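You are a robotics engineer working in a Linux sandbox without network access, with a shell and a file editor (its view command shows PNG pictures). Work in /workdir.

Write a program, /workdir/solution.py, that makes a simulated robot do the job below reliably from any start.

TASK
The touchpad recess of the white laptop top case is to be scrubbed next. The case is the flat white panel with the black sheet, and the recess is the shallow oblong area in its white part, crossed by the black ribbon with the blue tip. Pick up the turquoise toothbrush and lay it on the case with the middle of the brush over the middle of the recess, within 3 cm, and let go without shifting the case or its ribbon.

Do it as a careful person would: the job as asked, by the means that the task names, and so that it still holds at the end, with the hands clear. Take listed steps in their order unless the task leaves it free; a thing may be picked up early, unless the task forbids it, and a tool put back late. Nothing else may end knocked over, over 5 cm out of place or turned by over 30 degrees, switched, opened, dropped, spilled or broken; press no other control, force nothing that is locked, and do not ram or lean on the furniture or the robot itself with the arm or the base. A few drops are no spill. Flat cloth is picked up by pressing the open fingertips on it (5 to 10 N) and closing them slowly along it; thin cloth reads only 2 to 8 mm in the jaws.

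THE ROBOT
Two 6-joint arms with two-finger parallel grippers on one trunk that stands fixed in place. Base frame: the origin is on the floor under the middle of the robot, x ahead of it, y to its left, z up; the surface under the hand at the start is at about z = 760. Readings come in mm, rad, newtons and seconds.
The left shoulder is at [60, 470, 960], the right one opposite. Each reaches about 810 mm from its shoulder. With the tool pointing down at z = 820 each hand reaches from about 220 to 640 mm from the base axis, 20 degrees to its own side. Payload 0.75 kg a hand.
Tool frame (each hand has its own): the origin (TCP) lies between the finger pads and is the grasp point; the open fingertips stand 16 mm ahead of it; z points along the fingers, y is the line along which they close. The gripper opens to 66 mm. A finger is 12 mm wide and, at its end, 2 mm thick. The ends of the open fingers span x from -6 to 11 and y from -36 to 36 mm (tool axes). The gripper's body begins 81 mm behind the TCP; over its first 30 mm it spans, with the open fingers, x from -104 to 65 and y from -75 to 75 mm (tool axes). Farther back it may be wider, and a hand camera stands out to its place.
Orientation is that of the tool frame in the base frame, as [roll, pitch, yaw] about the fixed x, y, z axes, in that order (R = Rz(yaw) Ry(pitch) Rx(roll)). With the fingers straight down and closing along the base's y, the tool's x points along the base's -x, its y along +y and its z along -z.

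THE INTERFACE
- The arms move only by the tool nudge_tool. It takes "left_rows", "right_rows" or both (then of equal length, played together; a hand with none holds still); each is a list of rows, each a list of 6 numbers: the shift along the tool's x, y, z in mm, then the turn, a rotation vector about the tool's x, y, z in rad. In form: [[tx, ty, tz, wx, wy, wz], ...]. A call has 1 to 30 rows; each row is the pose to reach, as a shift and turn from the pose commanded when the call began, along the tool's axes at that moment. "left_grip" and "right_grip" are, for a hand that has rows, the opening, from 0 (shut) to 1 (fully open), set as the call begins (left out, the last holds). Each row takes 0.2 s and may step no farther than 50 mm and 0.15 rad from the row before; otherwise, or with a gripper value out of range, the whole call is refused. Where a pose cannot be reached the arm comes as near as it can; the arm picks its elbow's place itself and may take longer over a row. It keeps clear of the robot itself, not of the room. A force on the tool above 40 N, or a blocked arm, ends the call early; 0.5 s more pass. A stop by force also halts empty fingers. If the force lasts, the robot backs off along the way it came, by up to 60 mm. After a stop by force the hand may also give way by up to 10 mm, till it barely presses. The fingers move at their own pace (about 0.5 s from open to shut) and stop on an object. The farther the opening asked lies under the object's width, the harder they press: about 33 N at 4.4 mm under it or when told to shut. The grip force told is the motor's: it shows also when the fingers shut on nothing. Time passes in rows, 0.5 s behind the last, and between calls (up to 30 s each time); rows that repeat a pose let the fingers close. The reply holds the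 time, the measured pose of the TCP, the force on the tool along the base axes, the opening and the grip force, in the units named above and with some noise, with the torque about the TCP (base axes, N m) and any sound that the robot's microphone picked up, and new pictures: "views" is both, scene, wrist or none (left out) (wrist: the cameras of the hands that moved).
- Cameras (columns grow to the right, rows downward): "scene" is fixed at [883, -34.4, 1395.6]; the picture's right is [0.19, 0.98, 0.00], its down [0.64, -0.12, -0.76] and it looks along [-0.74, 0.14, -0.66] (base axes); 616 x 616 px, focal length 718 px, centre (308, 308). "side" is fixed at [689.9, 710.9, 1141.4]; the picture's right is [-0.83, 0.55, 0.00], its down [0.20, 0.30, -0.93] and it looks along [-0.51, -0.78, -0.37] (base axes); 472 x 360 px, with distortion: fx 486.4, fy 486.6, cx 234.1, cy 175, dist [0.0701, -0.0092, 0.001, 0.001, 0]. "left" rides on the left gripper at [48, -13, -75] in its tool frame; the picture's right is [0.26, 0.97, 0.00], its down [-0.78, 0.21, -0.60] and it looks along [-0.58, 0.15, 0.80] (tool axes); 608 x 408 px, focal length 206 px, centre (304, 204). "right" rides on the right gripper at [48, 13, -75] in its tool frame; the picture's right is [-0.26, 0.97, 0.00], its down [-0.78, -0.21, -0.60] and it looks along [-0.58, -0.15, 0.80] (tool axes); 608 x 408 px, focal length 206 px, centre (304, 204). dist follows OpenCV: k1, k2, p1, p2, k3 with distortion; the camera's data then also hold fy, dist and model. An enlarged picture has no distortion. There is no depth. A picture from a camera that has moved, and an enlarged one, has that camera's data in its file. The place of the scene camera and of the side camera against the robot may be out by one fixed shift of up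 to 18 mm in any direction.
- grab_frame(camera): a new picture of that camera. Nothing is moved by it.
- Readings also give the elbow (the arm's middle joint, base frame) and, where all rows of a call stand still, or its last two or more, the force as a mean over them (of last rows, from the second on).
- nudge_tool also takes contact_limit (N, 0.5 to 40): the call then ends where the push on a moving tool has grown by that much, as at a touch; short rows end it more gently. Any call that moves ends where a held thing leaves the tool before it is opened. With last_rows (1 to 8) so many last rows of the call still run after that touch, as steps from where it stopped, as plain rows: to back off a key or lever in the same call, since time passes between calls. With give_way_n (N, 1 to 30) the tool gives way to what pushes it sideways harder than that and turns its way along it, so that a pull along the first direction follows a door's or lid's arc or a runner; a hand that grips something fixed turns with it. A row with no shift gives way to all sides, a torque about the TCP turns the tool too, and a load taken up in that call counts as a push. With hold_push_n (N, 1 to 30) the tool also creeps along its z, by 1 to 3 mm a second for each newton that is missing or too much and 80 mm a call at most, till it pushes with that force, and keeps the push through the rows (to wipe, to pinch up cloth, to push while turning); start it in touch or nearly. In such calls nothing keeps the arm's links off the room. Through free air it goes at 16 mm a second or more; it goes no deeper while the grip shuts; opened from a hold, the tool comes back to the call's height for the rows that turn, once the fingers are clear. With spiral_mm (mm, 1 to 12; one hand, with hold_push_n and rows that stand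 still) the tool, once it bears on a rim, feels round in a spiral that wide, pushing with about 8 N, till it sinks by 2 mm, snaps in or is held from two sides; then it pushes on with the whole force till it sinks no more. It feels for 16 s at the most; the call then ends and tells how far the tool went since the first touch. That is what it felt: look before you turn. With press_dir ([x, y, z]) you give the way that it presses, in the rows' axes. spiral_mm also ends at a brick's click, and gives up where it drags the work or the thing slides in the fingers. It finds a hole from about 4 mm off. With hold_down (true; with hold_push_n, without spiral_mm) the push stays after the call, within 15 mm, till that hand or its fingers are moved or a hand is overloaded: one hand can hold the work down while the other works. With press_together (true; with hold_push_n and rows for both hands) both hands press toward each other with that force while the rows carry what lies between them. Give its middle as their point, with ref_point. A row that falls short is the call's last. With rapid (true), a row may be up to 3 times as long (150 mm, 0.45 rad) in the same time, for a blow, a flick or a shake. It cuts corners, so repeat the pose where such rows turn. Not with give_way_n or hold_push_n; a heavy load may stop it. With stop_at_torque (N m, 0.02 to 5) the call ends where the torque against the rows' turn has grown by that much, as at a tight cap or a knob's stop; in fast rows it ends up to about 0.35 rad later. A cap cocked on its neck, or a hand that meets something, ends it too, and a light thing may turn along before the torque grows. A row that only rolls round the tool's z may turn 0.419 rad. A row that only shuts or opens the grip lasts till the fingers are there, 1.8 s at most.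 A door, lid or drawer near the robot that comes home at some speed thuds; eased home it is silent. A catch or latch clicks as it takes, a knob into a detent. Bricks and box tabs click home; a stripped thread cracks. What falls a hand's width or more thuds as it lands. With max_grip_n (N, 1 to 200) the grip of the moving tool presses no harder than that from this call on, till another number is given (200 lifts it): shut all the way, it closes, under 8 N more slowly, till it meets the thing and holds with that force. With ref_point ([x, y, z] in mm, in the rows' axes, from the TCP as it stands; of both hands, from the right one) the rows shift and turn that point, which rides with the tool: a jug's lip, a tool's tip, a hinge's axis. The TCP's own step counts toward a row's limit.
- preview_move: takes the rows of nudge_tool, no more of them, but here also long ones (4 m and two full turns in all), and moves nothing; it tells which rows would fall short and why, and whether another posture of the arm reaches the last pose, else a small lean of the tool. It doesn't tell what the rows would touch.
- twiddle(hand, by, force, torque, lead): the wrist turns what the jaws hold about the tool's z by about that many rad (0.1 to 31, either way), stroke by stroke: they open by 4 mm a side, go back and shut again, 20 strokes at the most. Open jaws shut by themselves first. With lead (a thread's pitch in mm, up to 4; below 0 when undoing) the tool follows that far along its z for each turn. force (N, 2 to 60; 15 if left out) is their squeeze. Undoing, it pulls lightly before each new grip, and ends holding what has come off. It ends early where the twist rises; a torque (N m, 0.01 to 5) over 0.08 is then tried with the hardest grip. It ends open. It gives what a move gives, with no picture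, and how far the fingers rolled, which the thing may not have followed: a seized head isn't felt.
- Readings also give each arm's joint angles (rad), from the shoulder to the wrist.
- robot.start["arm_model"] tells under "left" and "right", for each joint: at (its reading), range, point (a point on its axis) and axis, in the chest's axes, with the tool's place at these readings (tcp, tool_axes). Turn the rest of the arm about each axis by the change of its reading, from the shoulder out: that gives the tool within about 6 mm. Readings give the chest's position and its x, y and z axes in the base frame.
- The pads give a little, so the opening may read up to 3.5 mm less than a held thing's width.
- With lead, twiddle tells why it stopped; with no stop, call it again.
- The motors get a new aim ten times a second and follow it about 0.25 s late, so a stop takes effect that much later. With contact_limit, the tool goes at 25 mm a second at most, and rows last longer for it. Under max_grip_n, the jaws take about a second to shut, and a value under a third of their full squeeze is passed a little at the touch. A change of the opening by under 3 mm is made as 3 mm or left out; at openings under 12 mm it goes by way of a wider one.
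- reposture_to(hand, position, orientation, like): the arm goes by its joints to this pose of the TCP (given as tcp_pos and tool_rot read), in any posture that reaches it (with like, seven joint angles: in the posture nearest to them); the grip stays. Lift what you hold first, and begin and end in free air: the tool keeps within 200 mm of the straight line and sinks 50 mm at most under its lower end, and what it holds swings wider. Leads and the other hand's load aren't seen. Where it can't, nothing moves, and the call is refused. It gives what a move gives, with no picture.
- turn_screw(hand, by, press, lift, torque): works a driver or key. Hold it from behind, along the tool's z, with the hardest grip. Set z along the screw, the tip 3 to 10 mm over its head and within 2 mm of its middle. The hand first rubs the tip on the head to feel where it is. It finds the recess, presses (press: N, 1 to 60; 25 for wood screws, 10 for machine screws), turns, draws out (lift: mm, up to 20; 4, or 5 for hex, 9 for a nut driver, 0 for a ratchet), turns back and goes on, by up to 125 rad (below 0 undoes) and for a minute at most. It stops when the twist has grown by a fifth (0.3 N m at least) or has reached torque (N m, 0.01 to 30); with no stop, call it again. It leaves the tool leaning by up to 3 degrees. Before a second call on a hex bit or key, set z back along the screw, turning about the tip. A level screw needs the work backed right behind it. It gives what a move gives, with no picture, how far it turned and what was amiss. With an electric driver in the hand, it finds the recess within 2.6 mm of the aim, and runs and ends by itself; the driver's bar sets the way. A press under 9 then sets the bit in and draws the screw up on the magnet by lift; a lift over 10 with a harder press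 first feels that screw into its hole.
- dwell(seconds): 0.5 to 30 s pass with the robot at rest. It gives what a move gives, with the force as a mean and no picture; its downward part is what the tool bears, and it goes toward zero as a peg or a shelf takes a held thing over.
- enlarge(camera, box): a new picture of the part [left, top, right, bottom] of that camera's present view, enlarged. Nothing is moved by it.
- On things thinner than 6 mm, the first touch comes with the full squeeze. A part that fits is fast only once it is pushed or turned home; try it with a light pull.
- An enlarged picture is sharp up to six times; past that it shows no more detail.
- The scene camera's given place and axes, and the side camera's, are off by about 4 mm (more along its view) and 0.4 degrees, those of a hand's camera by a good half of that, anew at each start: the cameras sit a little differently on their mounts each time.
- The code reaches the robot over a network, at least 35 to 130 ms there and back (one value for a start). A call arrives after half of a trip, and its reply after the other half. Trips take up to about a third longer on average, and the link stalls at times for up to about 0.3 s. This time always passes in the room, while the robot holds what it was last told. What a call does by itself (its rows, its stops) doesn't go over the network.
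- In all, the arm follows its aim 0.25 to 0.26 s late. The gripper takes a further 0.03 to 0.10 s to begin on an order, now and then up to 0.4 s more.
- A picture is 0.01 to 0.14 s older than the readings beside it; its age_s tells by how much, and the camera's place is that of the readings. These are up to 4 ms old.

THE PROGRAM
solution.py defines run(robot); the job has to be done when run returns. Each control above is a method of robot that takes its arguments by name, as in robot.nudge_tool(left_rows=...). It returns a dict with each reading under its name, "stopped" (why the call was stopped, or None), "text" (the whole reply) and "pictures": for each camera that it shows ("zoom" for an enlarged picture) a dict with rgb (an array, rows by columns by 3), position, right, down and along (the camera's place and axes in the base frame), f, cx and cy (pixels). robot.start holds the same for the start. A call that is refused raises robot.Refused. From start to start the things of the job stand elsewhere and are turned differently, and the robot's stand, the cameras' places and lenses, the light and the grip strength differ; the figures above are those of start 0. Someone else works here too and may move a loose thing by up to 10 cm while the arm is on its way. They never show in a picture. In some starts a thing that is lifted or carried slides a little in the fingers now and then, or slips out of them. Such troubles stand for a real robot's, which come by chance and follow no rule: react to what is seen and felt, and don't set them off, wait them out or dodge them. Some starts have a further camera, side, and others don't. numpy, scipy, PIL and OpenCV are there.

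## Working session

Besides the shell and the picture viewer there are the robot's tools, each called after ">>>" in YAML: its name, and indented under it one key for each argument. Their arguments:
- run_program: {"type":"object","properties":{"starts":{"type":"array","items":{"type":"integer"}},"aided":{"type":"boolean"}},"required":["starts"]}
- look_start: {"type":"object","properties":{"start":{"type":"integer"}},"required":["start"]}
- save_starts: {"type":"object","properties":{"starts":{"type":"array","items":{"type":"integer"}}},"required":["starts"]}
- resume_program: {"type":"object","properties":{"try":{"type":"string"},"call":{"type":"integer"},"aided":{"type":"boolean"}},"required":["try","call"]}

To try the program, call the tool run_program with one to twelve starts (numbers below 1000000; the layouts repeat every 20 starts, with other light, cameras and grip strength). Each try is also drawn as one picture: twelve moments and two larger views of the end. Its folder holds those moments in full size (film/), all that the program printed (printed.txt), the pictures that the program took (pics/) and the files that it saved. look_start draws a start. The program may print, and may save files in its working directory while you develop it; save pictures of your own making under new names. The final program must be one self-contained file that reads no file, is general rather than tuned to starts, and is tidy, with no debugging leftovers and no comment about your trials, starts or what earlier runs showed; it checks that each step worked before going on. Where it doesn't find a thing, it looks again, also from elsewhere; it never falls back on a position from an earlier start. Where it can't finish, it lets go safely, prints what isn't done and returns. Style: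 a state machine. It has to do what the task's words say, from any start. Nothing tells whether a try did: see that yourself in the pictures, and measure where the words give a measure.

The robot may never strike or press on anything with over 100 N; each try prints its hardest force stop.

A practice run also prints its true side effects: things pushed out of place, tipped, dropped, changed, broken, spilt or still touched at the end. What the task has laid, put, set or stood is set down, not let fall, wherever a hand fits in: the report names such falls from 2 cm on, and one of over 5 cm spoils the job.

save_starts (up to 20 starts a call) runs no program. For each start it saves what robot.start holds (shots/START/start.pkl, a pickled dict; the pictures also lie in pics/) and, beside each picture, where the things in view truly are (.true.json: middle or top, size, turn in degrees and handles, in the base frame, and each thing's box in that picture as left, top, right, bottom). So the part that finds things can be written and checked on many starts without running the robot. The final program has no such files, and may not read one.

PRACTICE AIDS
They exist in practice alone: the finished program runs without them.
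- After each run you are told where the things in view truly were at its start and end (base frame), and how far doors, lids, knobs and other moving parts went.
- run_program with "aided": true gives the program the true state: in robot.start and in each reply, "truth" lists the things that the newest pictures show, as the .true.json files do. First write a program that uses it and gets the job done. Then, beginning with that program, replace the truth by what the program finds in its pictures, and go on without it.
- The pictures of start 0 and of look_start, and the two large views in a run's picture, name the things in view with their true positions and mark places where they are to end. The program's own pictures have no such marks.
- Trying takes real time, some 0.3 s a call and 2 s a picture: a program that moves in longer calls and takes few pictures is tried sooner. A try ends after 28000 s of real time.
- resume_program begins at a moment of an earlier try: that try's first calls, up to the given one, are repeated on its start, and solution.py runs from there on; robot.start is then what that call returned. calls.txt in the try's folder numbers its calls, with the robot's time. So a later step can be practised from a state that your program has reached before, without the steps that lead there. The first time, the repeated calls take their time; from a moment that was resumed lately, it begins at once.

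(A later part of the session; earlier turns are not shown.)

>>> run_program:
  starts: [20,21,22,23,24,25,26,27,28,29]
  aided: true

```text
start 20: the program ran to its end; ended at 499 s after 544 calls; force stops 0; side effects: none; picture: runs/009_start20/film.png
truly, at the start (base frame, mm): old toothbrush middle [381.0, 280.0, 768.0], turned -90.0 degrees; touchpad recess top [398.0, -121.0, 767.0], turned -90.0 degrees; keyboard ribbon middle [381.0, -116.0, 769.0], its own corners [[330.0, -104.0, 766.0], [330.0, -128.0, 766.0], [433.0, -128.0, 768.0], [433.0, -104.0, 768.0]], 100% lying open; laptop top case middle [446.0, -99.0, 767.0], turned -90.0 degrees; screw tray middle [663.0, 310.0, 776.0], turned -109.0 degrees; touchpad bracket middle [598.0, 102.0, 762.0], turned -94.0 degrees; memory module middle [790.0, 270.0, 868.0], turned -93.0 degrees
truly, at the end (base frame, mm): old toothbrush middle [297.0, -80.0, 771.0], turned -19.0 degrees; touchpad recess top [398.0, -121.0, 767.0], turned -90.0 degrees; keyboard ribbon middle [381.0, -116.0, 768.0], its own corners [[329.0, -104.0, 770.0], [330.0, -128.0, 768.0], [433.0, -128.0, 768.0], [433.0, -104.0, 768.0]], 100% lying open; laptop top case middle [446.0, -99.0, 767.0], turned -90.0 degrees; laptop fan middle [549.0, -348.0, 772.0], turned to -0.0 degrees (shut 0.0, open 360.0); opened laptop middle [567.0, -443.0, 769.0], turned -100.0 degrees; hard drive middle [604.0, -382.0, 778.0], turned -78.0 degrees; touchpad bracket middle [598.0, 102.0, 762.0], turned -94.0 degrees; laptop lid middle [689.0, -465.0, 866.0], turned to 108.5 degrees (shut 0.0, open 130.0); screw tray middle [663.0, 310.0, 776.0], turned -109.0 degrees
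truly, parts that move: laptop lid turns from 0 (shut) to 130 (open) degrees: 108.5 at the start, 108.5 to 108.5 on the way, 108.5 at the end; third tower drawer slides from 0 (shut) to 95 (open) mm: 0 at the start, 0 to 0 on the way, 0 at the end; fourth tower drawer slides from 0 (shut) to 95 (open) mm: 0 at the start, 0 to 0 on the way, 0 at the end; bottom tower drawer slides from 0 (shut) to 95 (open) mm: 0 at the start, 0 to 0 on the way, 0 at the end; second tower drawer slides from 0 (shut) to 95 (open) mm: 56 at the start, 56 to 56 on the way, 56 at the end; laptop fan turns from 0 (shut) to 360 (open) degrees: -0 at the start, -0 to -0 on the way, -0 at the end
Trying again: the toothbrush is no longer under the hand.
The left hand was stopped: stopped in row 10 (left hand): the held thing left the tool; the commanded pose is now the measured one
Trying again: the toothbrush slipped out of the fingers.
Trying again: the toothbrush has sagged in the fingers.
Trying again: the toothbrush has sagged in the fingers.
Trying again: the toothbrush has sagged in the fingers.
Trying again: the toothbrush has sagged in the fingers.
Trying again: the toothbrush has sagged in the fingers.
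Trying again: the toothbrush has sagged in the fingers.
Trying again: the toothbrush has sagged in the fingers.
Trying again: the toothbrush has sagged in the fingers.
Trying again: the toothbrush has sagged in the fingers.
Trying again: the toothbrush has sagged in the fingers.
Trying again: the toothbrush has sagged in the fingers.
Trying again: the toothbrush has sagged in the fingers.
Trying again: the toothbrush does not show under the hand.
Not done: the toothbrush is not known to lie over the recess; it did not come to lie there in many tries.

start 21: the program ran to its end; ended at 120 s after 114 calls; force stops 0; side effects: none; picture: runs/009_start21/film.png
truly, at the start (base frame, mm): old toothbrush middle [333.0, 114.0, 768.0], turned -90.0 degrees; touchpad recess top [448.0, -171.0, 767.0], turned -90.0 degrees; keyboard ribbon middle [431.0, -166.0, 769.0], its own corners [[380.0, -154.0, 766.0], [380.0, -178.0, 766.0], [483.0, -178.0, 768.0], [483.0, -154.0, 768.0]], 100% lying open; laptop top case middle [496.0, -149.0, 767.0], turned -90.0 degrees; touchpad bracket middle [648.0, 52.0, 762.0], turned -94.0 degrees; hard drive middle [654.0, -432.0, 778.0], turned -78.0 degrees; opened laptop middle [617.0, -493.0, 769.0], turned -100.0 degrees; red precision screwdriver middle [741.0, -221.0, 769.0], turned 86.0 degrees
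truly, at the end (base frame, mm): old toothbrush middle [450.0, -170.0, 774.0], turned -89.0 degrees; touchpad recess top [448.0, -171.0, 767.0], turned -90.0 degrees; keyboard ribbon middle [431.0, -166.0, 768.0], its own corners [[380.0, -154.0, 768.0], [380.0, -178.0, 768.0], [483.0, -178.0, 768.0], [483.0, -154.0, 768.0]], 100% lying open; laptop top case middle [496.0, -149.0, 767.0], turned -90.0 degrees; laptop fan middle [599.0, -398.0, 772.0], turned to -0.0 degrees (shut 0.0, open 360.0); opened laptop middle [617.0, -493.0, 769.0], turned -100.0 degrees
truly, parts that move: laptop fan turns from 0 (shut) to 360 (open) degrees: -0 at the start, -0 to -0 on the way, -0 at the end
Trying again: the toothbrush is no longer under the hand.
The brush's middle lies 2 mm from the middle of the recess.
The brush's middle lies 2 mm from the middle of the recess.
Done: the toothbrush lies over the touchpad recess, and the hands are clear.

start 22: the program ran to its end; ended at 132 s after 122 calls; force stops 0; side effects: none; picture: runs/009_start22/film.png
truly, at the start (base frame, mm): old toothbrush middle [393.0, 289.0, 768.0], turned -90.0 degrees; touchpad recess top [398.0, -121.0, 767.0], turned -90.0 degrees; keyboard ribbon middle [381.0, -116.0, 769.0], its own corners [[330.0, -104.0, 766.0], [330.0, -128.0, 766.0], [433.0, -128.0, 768.0], [433.0, -104.0, 768.0]], 100% lying open; laptop top case middle [446.0, -99.0, 767.0], turned -90.0 degrees; touchpad bracket middle [598.0, 102.0, 762.0], turned -94.0 degrees; screw tray middle [663.0, 310.0, 776.0], turned -109.0 degrees; laptop fan middle [549.0, -348.0, 772.0], turned to -0.0 degrees (shut 0.0, open 360.0); yellow warning plate middle [700.0, 292.0, 765.0], turned -132.0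 degrees
truly, at the end (base frame, mm): old toothbrush middle [403.0, -120.0, 774.0], turned -89.0 degrees; touchpad recess top [398.0, -121.0, 767.0], turned -90.0 degrees; keyboard ribbon middle [382.0, -116.0, 768.0], its own corners [[330.0, -104.0, 768.0], [330.0, -128.0, 768.0], [433.0, -128.0, 768.0], [433.0, -104.0, 768.0]], 100% lying open; laptop top case middle [446.0, -99.0, 767.0], turned -90.0 degrees; laptop fan middle [549.0, -348.0, 772.0], turned to -0.0 degrees (shut 0.0, open 360.0); opened laptop middle [567.0, -443.0, 769.0], turned -100.0 degrees; hard drive middle [604.0, -382.0, 778.0], turned -78.0 degrees
truly, parts that move: laptop fan turns from 0 (shut) to 360 (open) degrees: -0 at the start, -0 to -0 on the way, -0 at the end; third tower drawer slides from 0 (shut) to 95 (open) mm: 0 at the start, 0 to 0 on the way, 0 at the end; bottom tower drawer slides from 0 (shut) to 95 (open) mm: 0 at the start, 0 to 0 on the way, 0 at the end; fourth tower drawer slides from 0 (shut) to 95 (open) mm: 0 at the start, 0 to 0 on the way, 0 at the end; second tower drawer slides from 0 (shut) to 95 (open) mm: 56 at the start, 56 to 56 on the way, 56 at the end
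Trying again: the toothbrush is not where it was.
The brush's middle lies 5 mm from the middle of the recess.
The brush's middle lies 4 mm from the middle of the recess.
Done: the toothbrush lies over the touchpad recess, and the hands are clear.

start 23: the program ran to its end; ended at 112 s after 101 calls; force stops 0; side effects: none; picture: runs/009_start23/film.png
truly, at the start (base frame, mm): old toothbrush middle [378.0, 271.0, 768.0], turned -90.0 degrees; touchpad recess top [448.0, -121.0, 767.0], turned -90.0 degrees; keyboard ribbon middle [431.0, -116.0, 769.0], its own corners [[380.0, -104.0, 766.0], [380.0, -128.0, 766.0], [483.0, -128.0, 768.0], [483.0, -104.0, 768.0]], 100% lying open; laptop top case middle [496.0, -99.0, 767.0], turned -90.0 degrees; screw tray middle [713.0, 310.0, 776.0], turned -109.0 degrees; touchpad bracket middle [648.0, 102.0, 762.0], turned -94.0 degrees; yellow warning plate middle [750.0, 292.0, 765.0], turned -132.0 degrees
truly, at the end (base frame, mm): old toothbrush middle [452.0, -119.0, 774.0], turned -89.0 degrees; touchpad recess top [448.0, -121.0, 767.0], turned -90.0 degrees; keyboard ribbon middle [432.0, -116.0, 768.0], its own corners [[380.0, -104.0, 768.0], [380.0, -128.0, 768.0], [483.0, -128.0, 768.0], [483.0, -104.0, 768.0]], 100% lying open; laptop top case middle [496.0, -99.0, 767.0], turned -90.0 degrees; laptop fan middle [599.0, -348.0, 772.0], turned to -0.0 degrees (shut 0.0, open 360.0); opened laptop middle [617.0, -443.0, 769.0], turned -100.0 degrees; hard drive middle [654.0, -382.0, 778.0], turned -78.0 degrees
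truly, parts that move: laptop fan turns from 0 (shut) to 360 (open) degrees: -0 at the start, -0 to -0 on the way, -0 at the end
The brush's middle lies 9 mm from the middle of the recess.
The brush's middle lies 4 mm from the middle of the recess.
Done: the toothbrush lies over the touchpad recess, and the hands are clear.

start 24: the program ran to its end; ended at 124 s after 114 calls; force stops 0; side effects: none; picture: runs/009_start24/film.png
truly, at the start (base frame, mm): old toothbrush middle [387.0, 277.0, 768.0], turned -90.0 degrees; touchpad recess top [398.0, -121.0, 767.0], turned -90.0 degrees; keyboard ribbon middle [381.0, -116.0, 769.0], its own corners [[330.0, -104.0, 766.0], [330.0, -128.0, 766.0], [433.0, -128.0, 768.0], [433.0, -104.0, 768.0]], 100% lying open; laptop top case middle [446.0, -99.0, 767.0], turned -90.0 degrees; screw tray middle [663.0, 310.0, 776.0], turned -109.0 degrees; coin cell middle [691.0, 373.0, 766.0], turned -90.0 degrees; vibration motor middle [686.0, 264.0, 767.0], turned -177.0 degrees; yellow warning plate middle [700.0, 293.0, 765.0], turned -132.0 degrees; buzzer disc middle [704.0, 266.0, 765.0], turned -91.0 degrees; steel fixing tab middle [699.0, 250.0, 765.0], turned -30.0 degrees; cartridge fuse middle [676.0, 506.0, 763.0], turned -101.0 degrees; memory module middle [790.0, 270.0, 868.0], turned -93.0 degrees; touchpad bracket middle [598.0, 102.0, 762.0], turned -94.0 degrees; top tower drawer middle [815.0, 265.0, 967.0], slid to 0.0 (shut 0.0, open 95.0); memory module middle [815.0, 270.0, 915.0], turned -85.0 degrees; fourth tower drawer middle [815.0, 263.0, 920.0], slid to 0.0 (shut 0.0, open 95.0)
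truly, at the end (base frame, mm): old toothbrush middle [400.0, -121.0, 774.0], turned -89.0 degrees; touchpad recess top [398.0, -121.0, 767.0], turned -90.0 degrees; keyboard ribbon middle [382.0, -116.0, 768.0], its own corners [[330.0, -104.0, 768.0], [330.0, -128.0, 768.0], [433.0, -127.0, 768.0], [433.0, -103.0, 768.0]], 100% lying open; laptop top case middle [446.0, -98.0, 767.0], turned -90.0 degrees; laptop fan middle [549.0, -348.0, 772.0], turned to -0.0 degrees (shut 0.0, open 360.0); opened laptop middle [567.0, -443.0, 769.0], turned -100.0 degrees; hard drive middle [604.0, -382.0, 778.0], turned -78.0 degrees; touchpad bracket middle [598.0, 102.0, 762.0], turned -94.0 degrees; screw tray middle [663.0, 310.0, 776.0], turned -109.0 degrees
truly, parts that move: top tower drawer slides from 0 (shut) to 95 (open) mm: 0 at the start, 0 to 0 on the way, 0 at the end; fourth tower drawer slides from 0 (shut) to 95 (open) mm: 0 at the start, 0 to 0 on the way, 0 at the end; laptop fan turns from 0 (shut) to 360 (open) degrees: -0 at the start, -0 to -0 on the way, -0 at the end; laptop lid turns from 0 (shut) to 130 (open) degrees: 108.5 at the start, 108.5 to 108.5 on the way, 108.5 at the end
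Trying again: the toothbrush is not where it was.
The brush's middle lies 2 mm from the middle of the recess.
The brush's middle lies 2 mm from the middle of the recess.
Done: the toothbrush lies over the touchpad recess, and the hands are clear.

start 25: the program ran to its end; ended at 124 s after 117 calls; force stops 0; side effects: none; picture: runs/009_start25/film.png
truly, at the start (base frame, mm): old toothbrush middle [456.0, 141.0, 768.0], turned -90.0 degrees; touchpad recess top [448.0, -121.0, 767.0], turned -90.0 degrees; keyboard ribbon middle [431.0, -116.0, 769.0], its own corners [[380.0, -104.0, 766.0], [380.0, -128.0, 766.0], [483.0, -128.0, 768.0], [483.0, -104.0, 768.0]], 100% lying open; laptop top case middle [496.0, -99.0, 767.0], turned -90.0 degrees; laptop fan middle [599.0, -348.0, 772.0], turned to -0.0 degrees (shut 0.0, open 360.0); touchpad bracket middle [648.0, 102.0, 762.0], turned -94.0 degrees; hard drive middle [654.0, -382.0, 778.0], turned -78.0 degrees; opened laptop middle [617.0, -443.0, 769.0], turned -100.0 degrees; screw tray middle [713.0, 310.0, 776.0], turned -109.0 degrees; vibration motor middle [736.0, 264.0, 767.0], turned -177.0 degrees; red precision screwdriver middle [741.0, -171.0, 769.0], turned 86.0 degrees
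truly, at the end (base frame, mm): old toothbrush middle [451.0, -119.0, 774.0], turned -82.0 degrees; touchpad recess top [448.0, -121.0, 767.0], turned -90.0 degrees; keyboard ribbon middle [431.0, -116.0, 768.0], its own corners [[380.0, -104.0, 768.0], [380.0, -128.0, 768.0], [483.0, -128.0, 768.0], [483.0, -104.0, 768.0]], 100% lying open; laptop top case middle [496.0, -99.0, 767.0], turned -90.0 degrees; laptop fan middle [599.0, -348.0, 772.0], turned to -0.0 degrees (shut 0.0, open 360.0); opened laptop middle [617.0, -443.0, 769.0], turned -100.0 degrees; hard drive middle [654.0, -382.0, 778.0], turned -78.0 degrees
truly, parts that move: laptop fan turns from 0 (shut) to 360 (open) degrees: -0 at the start, -0 to -0 on the way, -0 at the end
The brush's middle lies 3 mm from the middle of the recess.
The brush's middle lies 3 mm from the middle of the recess.
Done: the toothbrush lies over the touchpad recess, and the hands are clear.

start 26: the program ran to its end; ended at 124 s after 107 calls; force stops 0; side effects: none; picture: runs/009_start26/film.png
truly, at the start (base frame, mm): old toothbrush middle [313.0, 150.0, 768.0], turned -90.0 degrees; touchpad recess top [398.0, -121.0, 767.0], turned -90.0 degrees; keyboard ribbon middle [381.0, -116.0, 769.0], its own corners [[330.0, -104.0, 766.0], [330.0, -128.0, 766.0], [433.0, -128.0, 768.0], [433.0, -104.0, 768.0]], 100% lying open; laptop top case middle [446.0, -99.0, 767.0], turned -90.0 degrees; touchpad bracket middle [598.0, 102.0, 762.0], turned -94.0 degrees; screw tray middle [663.0, 310.0, 776.0], turned -109.0 degrees; vibration motor middle [686.0, 264.0, 767.0], turned -177.0 degrees; buzzer disc middle [704.0, 266.0, 765.0], turned -91.0 degrees; yellow warning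 plate middle [700.0, 293.0, 765.0], turned -132.0 degrees; coin cell middle [691.0, 373.0, 766.0], turned -90.0 degrees; memory module middle [790.0, 270.0, 868.0], turned -93.0 degrees; pink pry tool middle [769.0, 245.0, 774.0], turned -90.0 degrees; top tower drawer middle [815.0, 265.0, 967.0], slid to 0.0 (shut 0.0, open 95.0); fourth tower drawer middle [815.0, 263.0, 920.0], slid to 0.0 (shut 0.0, open 95.0); memory module middle [815.0, 270.0, 915.0], turned -85.0 degrees; drawer tower middle [815.0, 262.0, 881.0], turned -90.0 degrees
truly, at the end (base frame, mm): old toothbrush middle [405.0, -120.0, 774.0], turned -88.0 degrees; touchpad recess top [398.0, -121.0, 767.0], turned -90.0 degrees; keyboard ribbon middle [382.0, -116.0, 768.0], its own corners [[330.0, -104.0, 768.0], [330.0, -128.0, 768.0], [433.0, -128.0, 768.0], [433.0, -104.0, 768.0]], 100% lying open; laptop top case middle [446.0, -98.0, 767.0], turned -90.0 degrees; laptop fan middle [549.0, -348.0, 772.0], turned to -0.0 degrees (shut 0.0, open 360.0); opened laptop middle [567.0, -443.0, 769.0], turned -100.0 degrees; hard drive middle [604.0, -382.0, 778.0], turned -78.0 degrees
truly, parts that move: top tower drawer slides from 0 (shut) to 95 (open) mm: 0 at the start, 0 to 0 on the way, 0 at the end; fourth tower drawer slides from 0 (shut) to 95 (open) mm: 0 at the start, 0 to 0 on the way, 0 at the end; laptop fan turns from 0 (shut) to 360 (open) degrees: -0 at the start, -0 to -0 on the way, -0 at the end
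The brush's middle lies 7 mm from the middle of the recess.
The brush's middle lies 7 mm from the middle of the recess.
Done: the toothbrush lies over the touchpad recess, and the hands are clear.

start 27: the program ran to its end; ended at 119 s after 108 calls; force stops 0; side effects: none; picture: runs/009_start27/film.png
truly, at the start (base frame, mm): old toothbrush middle [356.0, 262.0, 768.0], turned -90.0 degrees; touchpad recess top [398.0, -121.0, 767.0], turned -90.0 degrees; keyboard ribbon middle [381.0, -116.0, 769.0], its own corners [[330.0, -104.0, 766.0], [330.0, -128.0, 766.0], [433.0, -128.0, 768.0], [433.0, -104.0, 768.0]], 100% lying open; laptop top case middle [446.0, -99.0, 767.0], turned -90.0 degrees; screw tray middle [663.0, 310.0, 776.0], turned -109.0 degrees; touchpad bracket middle [598.0, 102.0, 762.0], turned -94.0 degrees; yellow warning plate middle [700.0, 293.0, 765.0], turned -132.0 degrees; coin cell middle [691.0, 373.0, 766.0], turned -90.0 degrees; top tower drawer middle [815.0, 265.0, 967.0], slid to 0.0 (shut 0.0, open 95.0); antistatic wrap middle [822.0, 232.0, 993.0], its own corners [[770.0, 321.0, 1005.0], [733.0, 187.0, 961.0], [872.0, 169.0, 933.0], [908.0, 294.0, 995.0]], 70% lying open; memory module middle [790.0, 270.0, 868.0], turned -93.0 degrees; fourth tower drawer middle [815.0, 263.0, 920.0], slid to 0.0 (shut 0.0, open 95.0); memory module middle [815.0, 270.0, 915.0], turned -85.0 degrees; drawer tower middle [815.0, 262.0, 881.0], turned -90.0 degrees; third tower drawer middle [815.0, 263.0, 873.0], slid to 0.0 (shut 0.0, open 95.0); pink pry tool middle [769.0, 245.0, 774.0], turned -90.0 degrees
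truly, at the end (base frame, mm): old toothbrush middle [403.0, -119.0, 774.0], turned -90.0 degrees; touchpad recess top [398.0, -121.0, 767.0], turned -90.0 degrees; keyboard ribbon middle [382.0, -115.0, 768.0], its own corners [[330.0, -103.0, 768.0], [330.0, -127.0, 768.0], [433.0, -128.0, 768.0], [433.0, -104.0, 768.0]], 100% lying open; laptop top case middle [446.0, -98.0, 767.0], turned -90.0 degrees; laptop fan middle [549.0, -348.0, 772.0], turned to -0.0 degrees (shut 0.0, open 360.0); opened laptop middle [567.0, -443.0, 769.0], turned -100.0 degrees; hard drive middle [604.0, -382.0, 778.0], turned -78.0 degrees; touchpad bracket middle [598.0, 102.0, 762.0], turned -94.0 degrees; screw tray middle [663.0, 310.0, 776.0], turned -109.0 degrees
truly, parts that move: top tower drawer slides from 0 (shut) to 95 (open) mm: 0 at the start, 0 to 0 on the way, 0 at the end; fourth tower drawer slides from 0 (shut) to 95 (open) mm: 0 at the start, 0 to 0 on the way, 0 at the end; third tower drawer slides from 0 (shut) to 95 (open) mm: 0 at the start, 0 to 0 on the way, 0 at the end; laptop fan turns from 0 (shut) to 360 (open) degrees: -0 at the start, -0 to -0 on the way, -0 at the end
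The brush's middle lies 9 mm from the middle of the recess.
The brush's middle lies 4 mm from the middle of the recess.
Done: the toothbrush lies over the touchpad recess, and the hands are clear.

start 28: the program ran to its end; ended at 168 s after 169 calls; force stops 0; side effects: none; picture: runs/009_start28/film.png
truly, at the start (base frame, mm): old toothbrush middle [343.0, 208.0, 768.0], turned -90.0 degrees; touchpad recess top [448.0, -71.0, 767.0], turned -90.0 degrees; keyboard ribbon middle [431.0, -66.0, 769.0], its own corners [[380.0, -54.0, 766.0], [380.0, -78.0, 766.0], [483.0, -78.0, 768.0], [483.0, -54.0, 768.0]], 100% lying open; laptop top case middle [496.0, -49.0, 767.0], turned -90.0 degrees; touchpad bracket middle [648.0, 152.0, 762.0], turned -94.0 degrees; laptop fan middle [599.0, -298.0, 772.0], turned to -0.0 degrees (shut 0.0, open 360.0)
truly, at the end (base frame, mm): old toothbrush middle [457.0, -71.0, 773.0], turned -89.0 degrees; touchpad recess top [448.0, -71.0, 767.0], turned -90.0 degrees; keyboard ribbon middle [431.0, -66.0, 768.0], its own corners [[380.0, -54.0, 767.0], [380.0, -78.0, 767.0], [483.0, -78.0, 768.0], [483.0, -54.0, 768.0]], 100% lying open; laptop fan middle [599.0, -298.0, 772.0], turned to -0.0 degrees (shut 0.0, open 360.0); laptop top case middle [495.0, -49.0, 767.0], turned -90.0 degrees; opened laptop middle [617.0, -393.0, 769.0], turned -100.0 degrees; hard drive middle [654.0, -332.0, 778.0], turned -78.0 degrees
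truly, parts that move: laptop fan turns from 0 (shut) to 360 (open) degrees: -0 at the start, -0 to -0 on the way, -0 at the end
The right hand was stopped: stopped in row 11 (right hand): the held thing left the tool; the commanded pose is now the measured one
Trying again: the toothbrush slipped out of the fingers.
Trying again: the fingers shut without the toothbrush.
The brush's middle lies 6 mm from the middle of the recess.
The brush's middle lies 9 mm from the middle of the recess.
Done: the toothbrush lies over the touchpad recess, and the hands are clear.

start 29: the program ran to its end; ended at 117 s after 106 calls; force stops 0; side effects: none; picture: runs/009_start29/film.png
truly, at the start (base frame, mm): old toothbrush middle [369.0, 119.0, 768.0], turned -90.0 degrees; touchpad recess top [398.0, -171.0, 767.0], turned -90.0 degrees; keyboard ribbon middle [381.0, -166.0, 769.0], its own corners [[330.0, -154.0, 766.0], [330.0, -178.0, 766.0], [433.0, -178.0, 768.0], [433.0, -154.0, 768.0]], 100% lying open; laptop top case middle [446.0, -149.0, 767.0], turned -90.0 degrees; touchpad bracket middle [598.0, 52.0, 762.0], turned -94.0 degrees; screw tray middle [663.0, 260.0, 776.0], turned -109.0 degrees; buzzer disc middle [704.0, 216.0, 765.0], turned -91.0 degrees; laptop fan middle [549.0, -398.0, 772.0], turned to -0.0 degrees (shut 0.0, open 360.0); coin cell middle [691.0, 323.0, 766.0], turned -90.0 degrees; memory module middle [790.0, 220.0, 868.0], turned -93.0 degrees; antistatic wrap middle [822.0, 182.0, 993.0], its own corners [[770.0, 271.0, 1005.0], [733.0, 137.0, 961.0], [872.0, 119.0, 933.0], [908.0, 244.0, 995.0]], 70% lying open; top tower drawer middle [815.0, 215.0, 967.0], slid to 0.0 (shut 0.0, open 95.0); woven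 work mat middle [723.0, -100.0, 761.0], turned -92.0 degrees; fourth tower drawer middle [815.0, 213.0, 920.0], slid to 0.0 (shut 0.0, open 95.0); desoldering pump middle [814.0, 139.0, 840.0], turned -167.0 degrees; memory module middle [815.0, 220.0, 915.0], turned -85.0 degrees
truly, at the end (base frame, mm): old toothbrush middle [401.0, -169.0, 774.0], turned -88.0 degrees; touchpad recess top [398.0, -171.0, 767.0], turned -90.0 degrees; keyboard ribbon middle [382.0, -167.0, 769.0], its own corners [[330.0, -156.0, 766.0], [331.0, -180.0, 766.0], [433.0, -178.0, 768.0], [433.0, -154.0, 768.0]], 100% lying open; laptop top case middle [446.0, -148.0, 767.0], turned -90.0 degrees; laptop fan middle [549.0, -398.0, 772.0], turned to -0.0 degrees (shut 0.0, open 360.0); opened laptop middle [567.0, -493.0, 769.0], turned -100.0 degrees; hard drive middle [604.0, -432.0, 778.0], turned -78.0 degrees
truly, parts that move: laptop fan turns from 0 (shut) to 360 (open) degrees: -0 at the start, -0 to -0 on the way, -0 at the end; top tower drawer slides from 0 (shut) to 95 (open) mm: 0 at the start, 0 to 0 on the way, 0 at the end; fourth tower drawer slides from 0 (shut) to 95 (open) mm: 0 at the start, 0 to 0 on the way, 0 at the end; second tower drawer slides from 0 (shut) to 95 (open) mm: 56 at the start, 56 to 56 on the way, 56 at the end; bottom tower drawer slides from 0 (shut) to 95 (open) mm: 0 at the start, 0 to 0 on the way, 0 at the end
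The brush's middle lies 4 mm from the middle of the recess.
The brush's middle lies 3 mm from the middle of the recess.
Done: the toothbrush lies over the touchpad recess, and the hands are clear.
```

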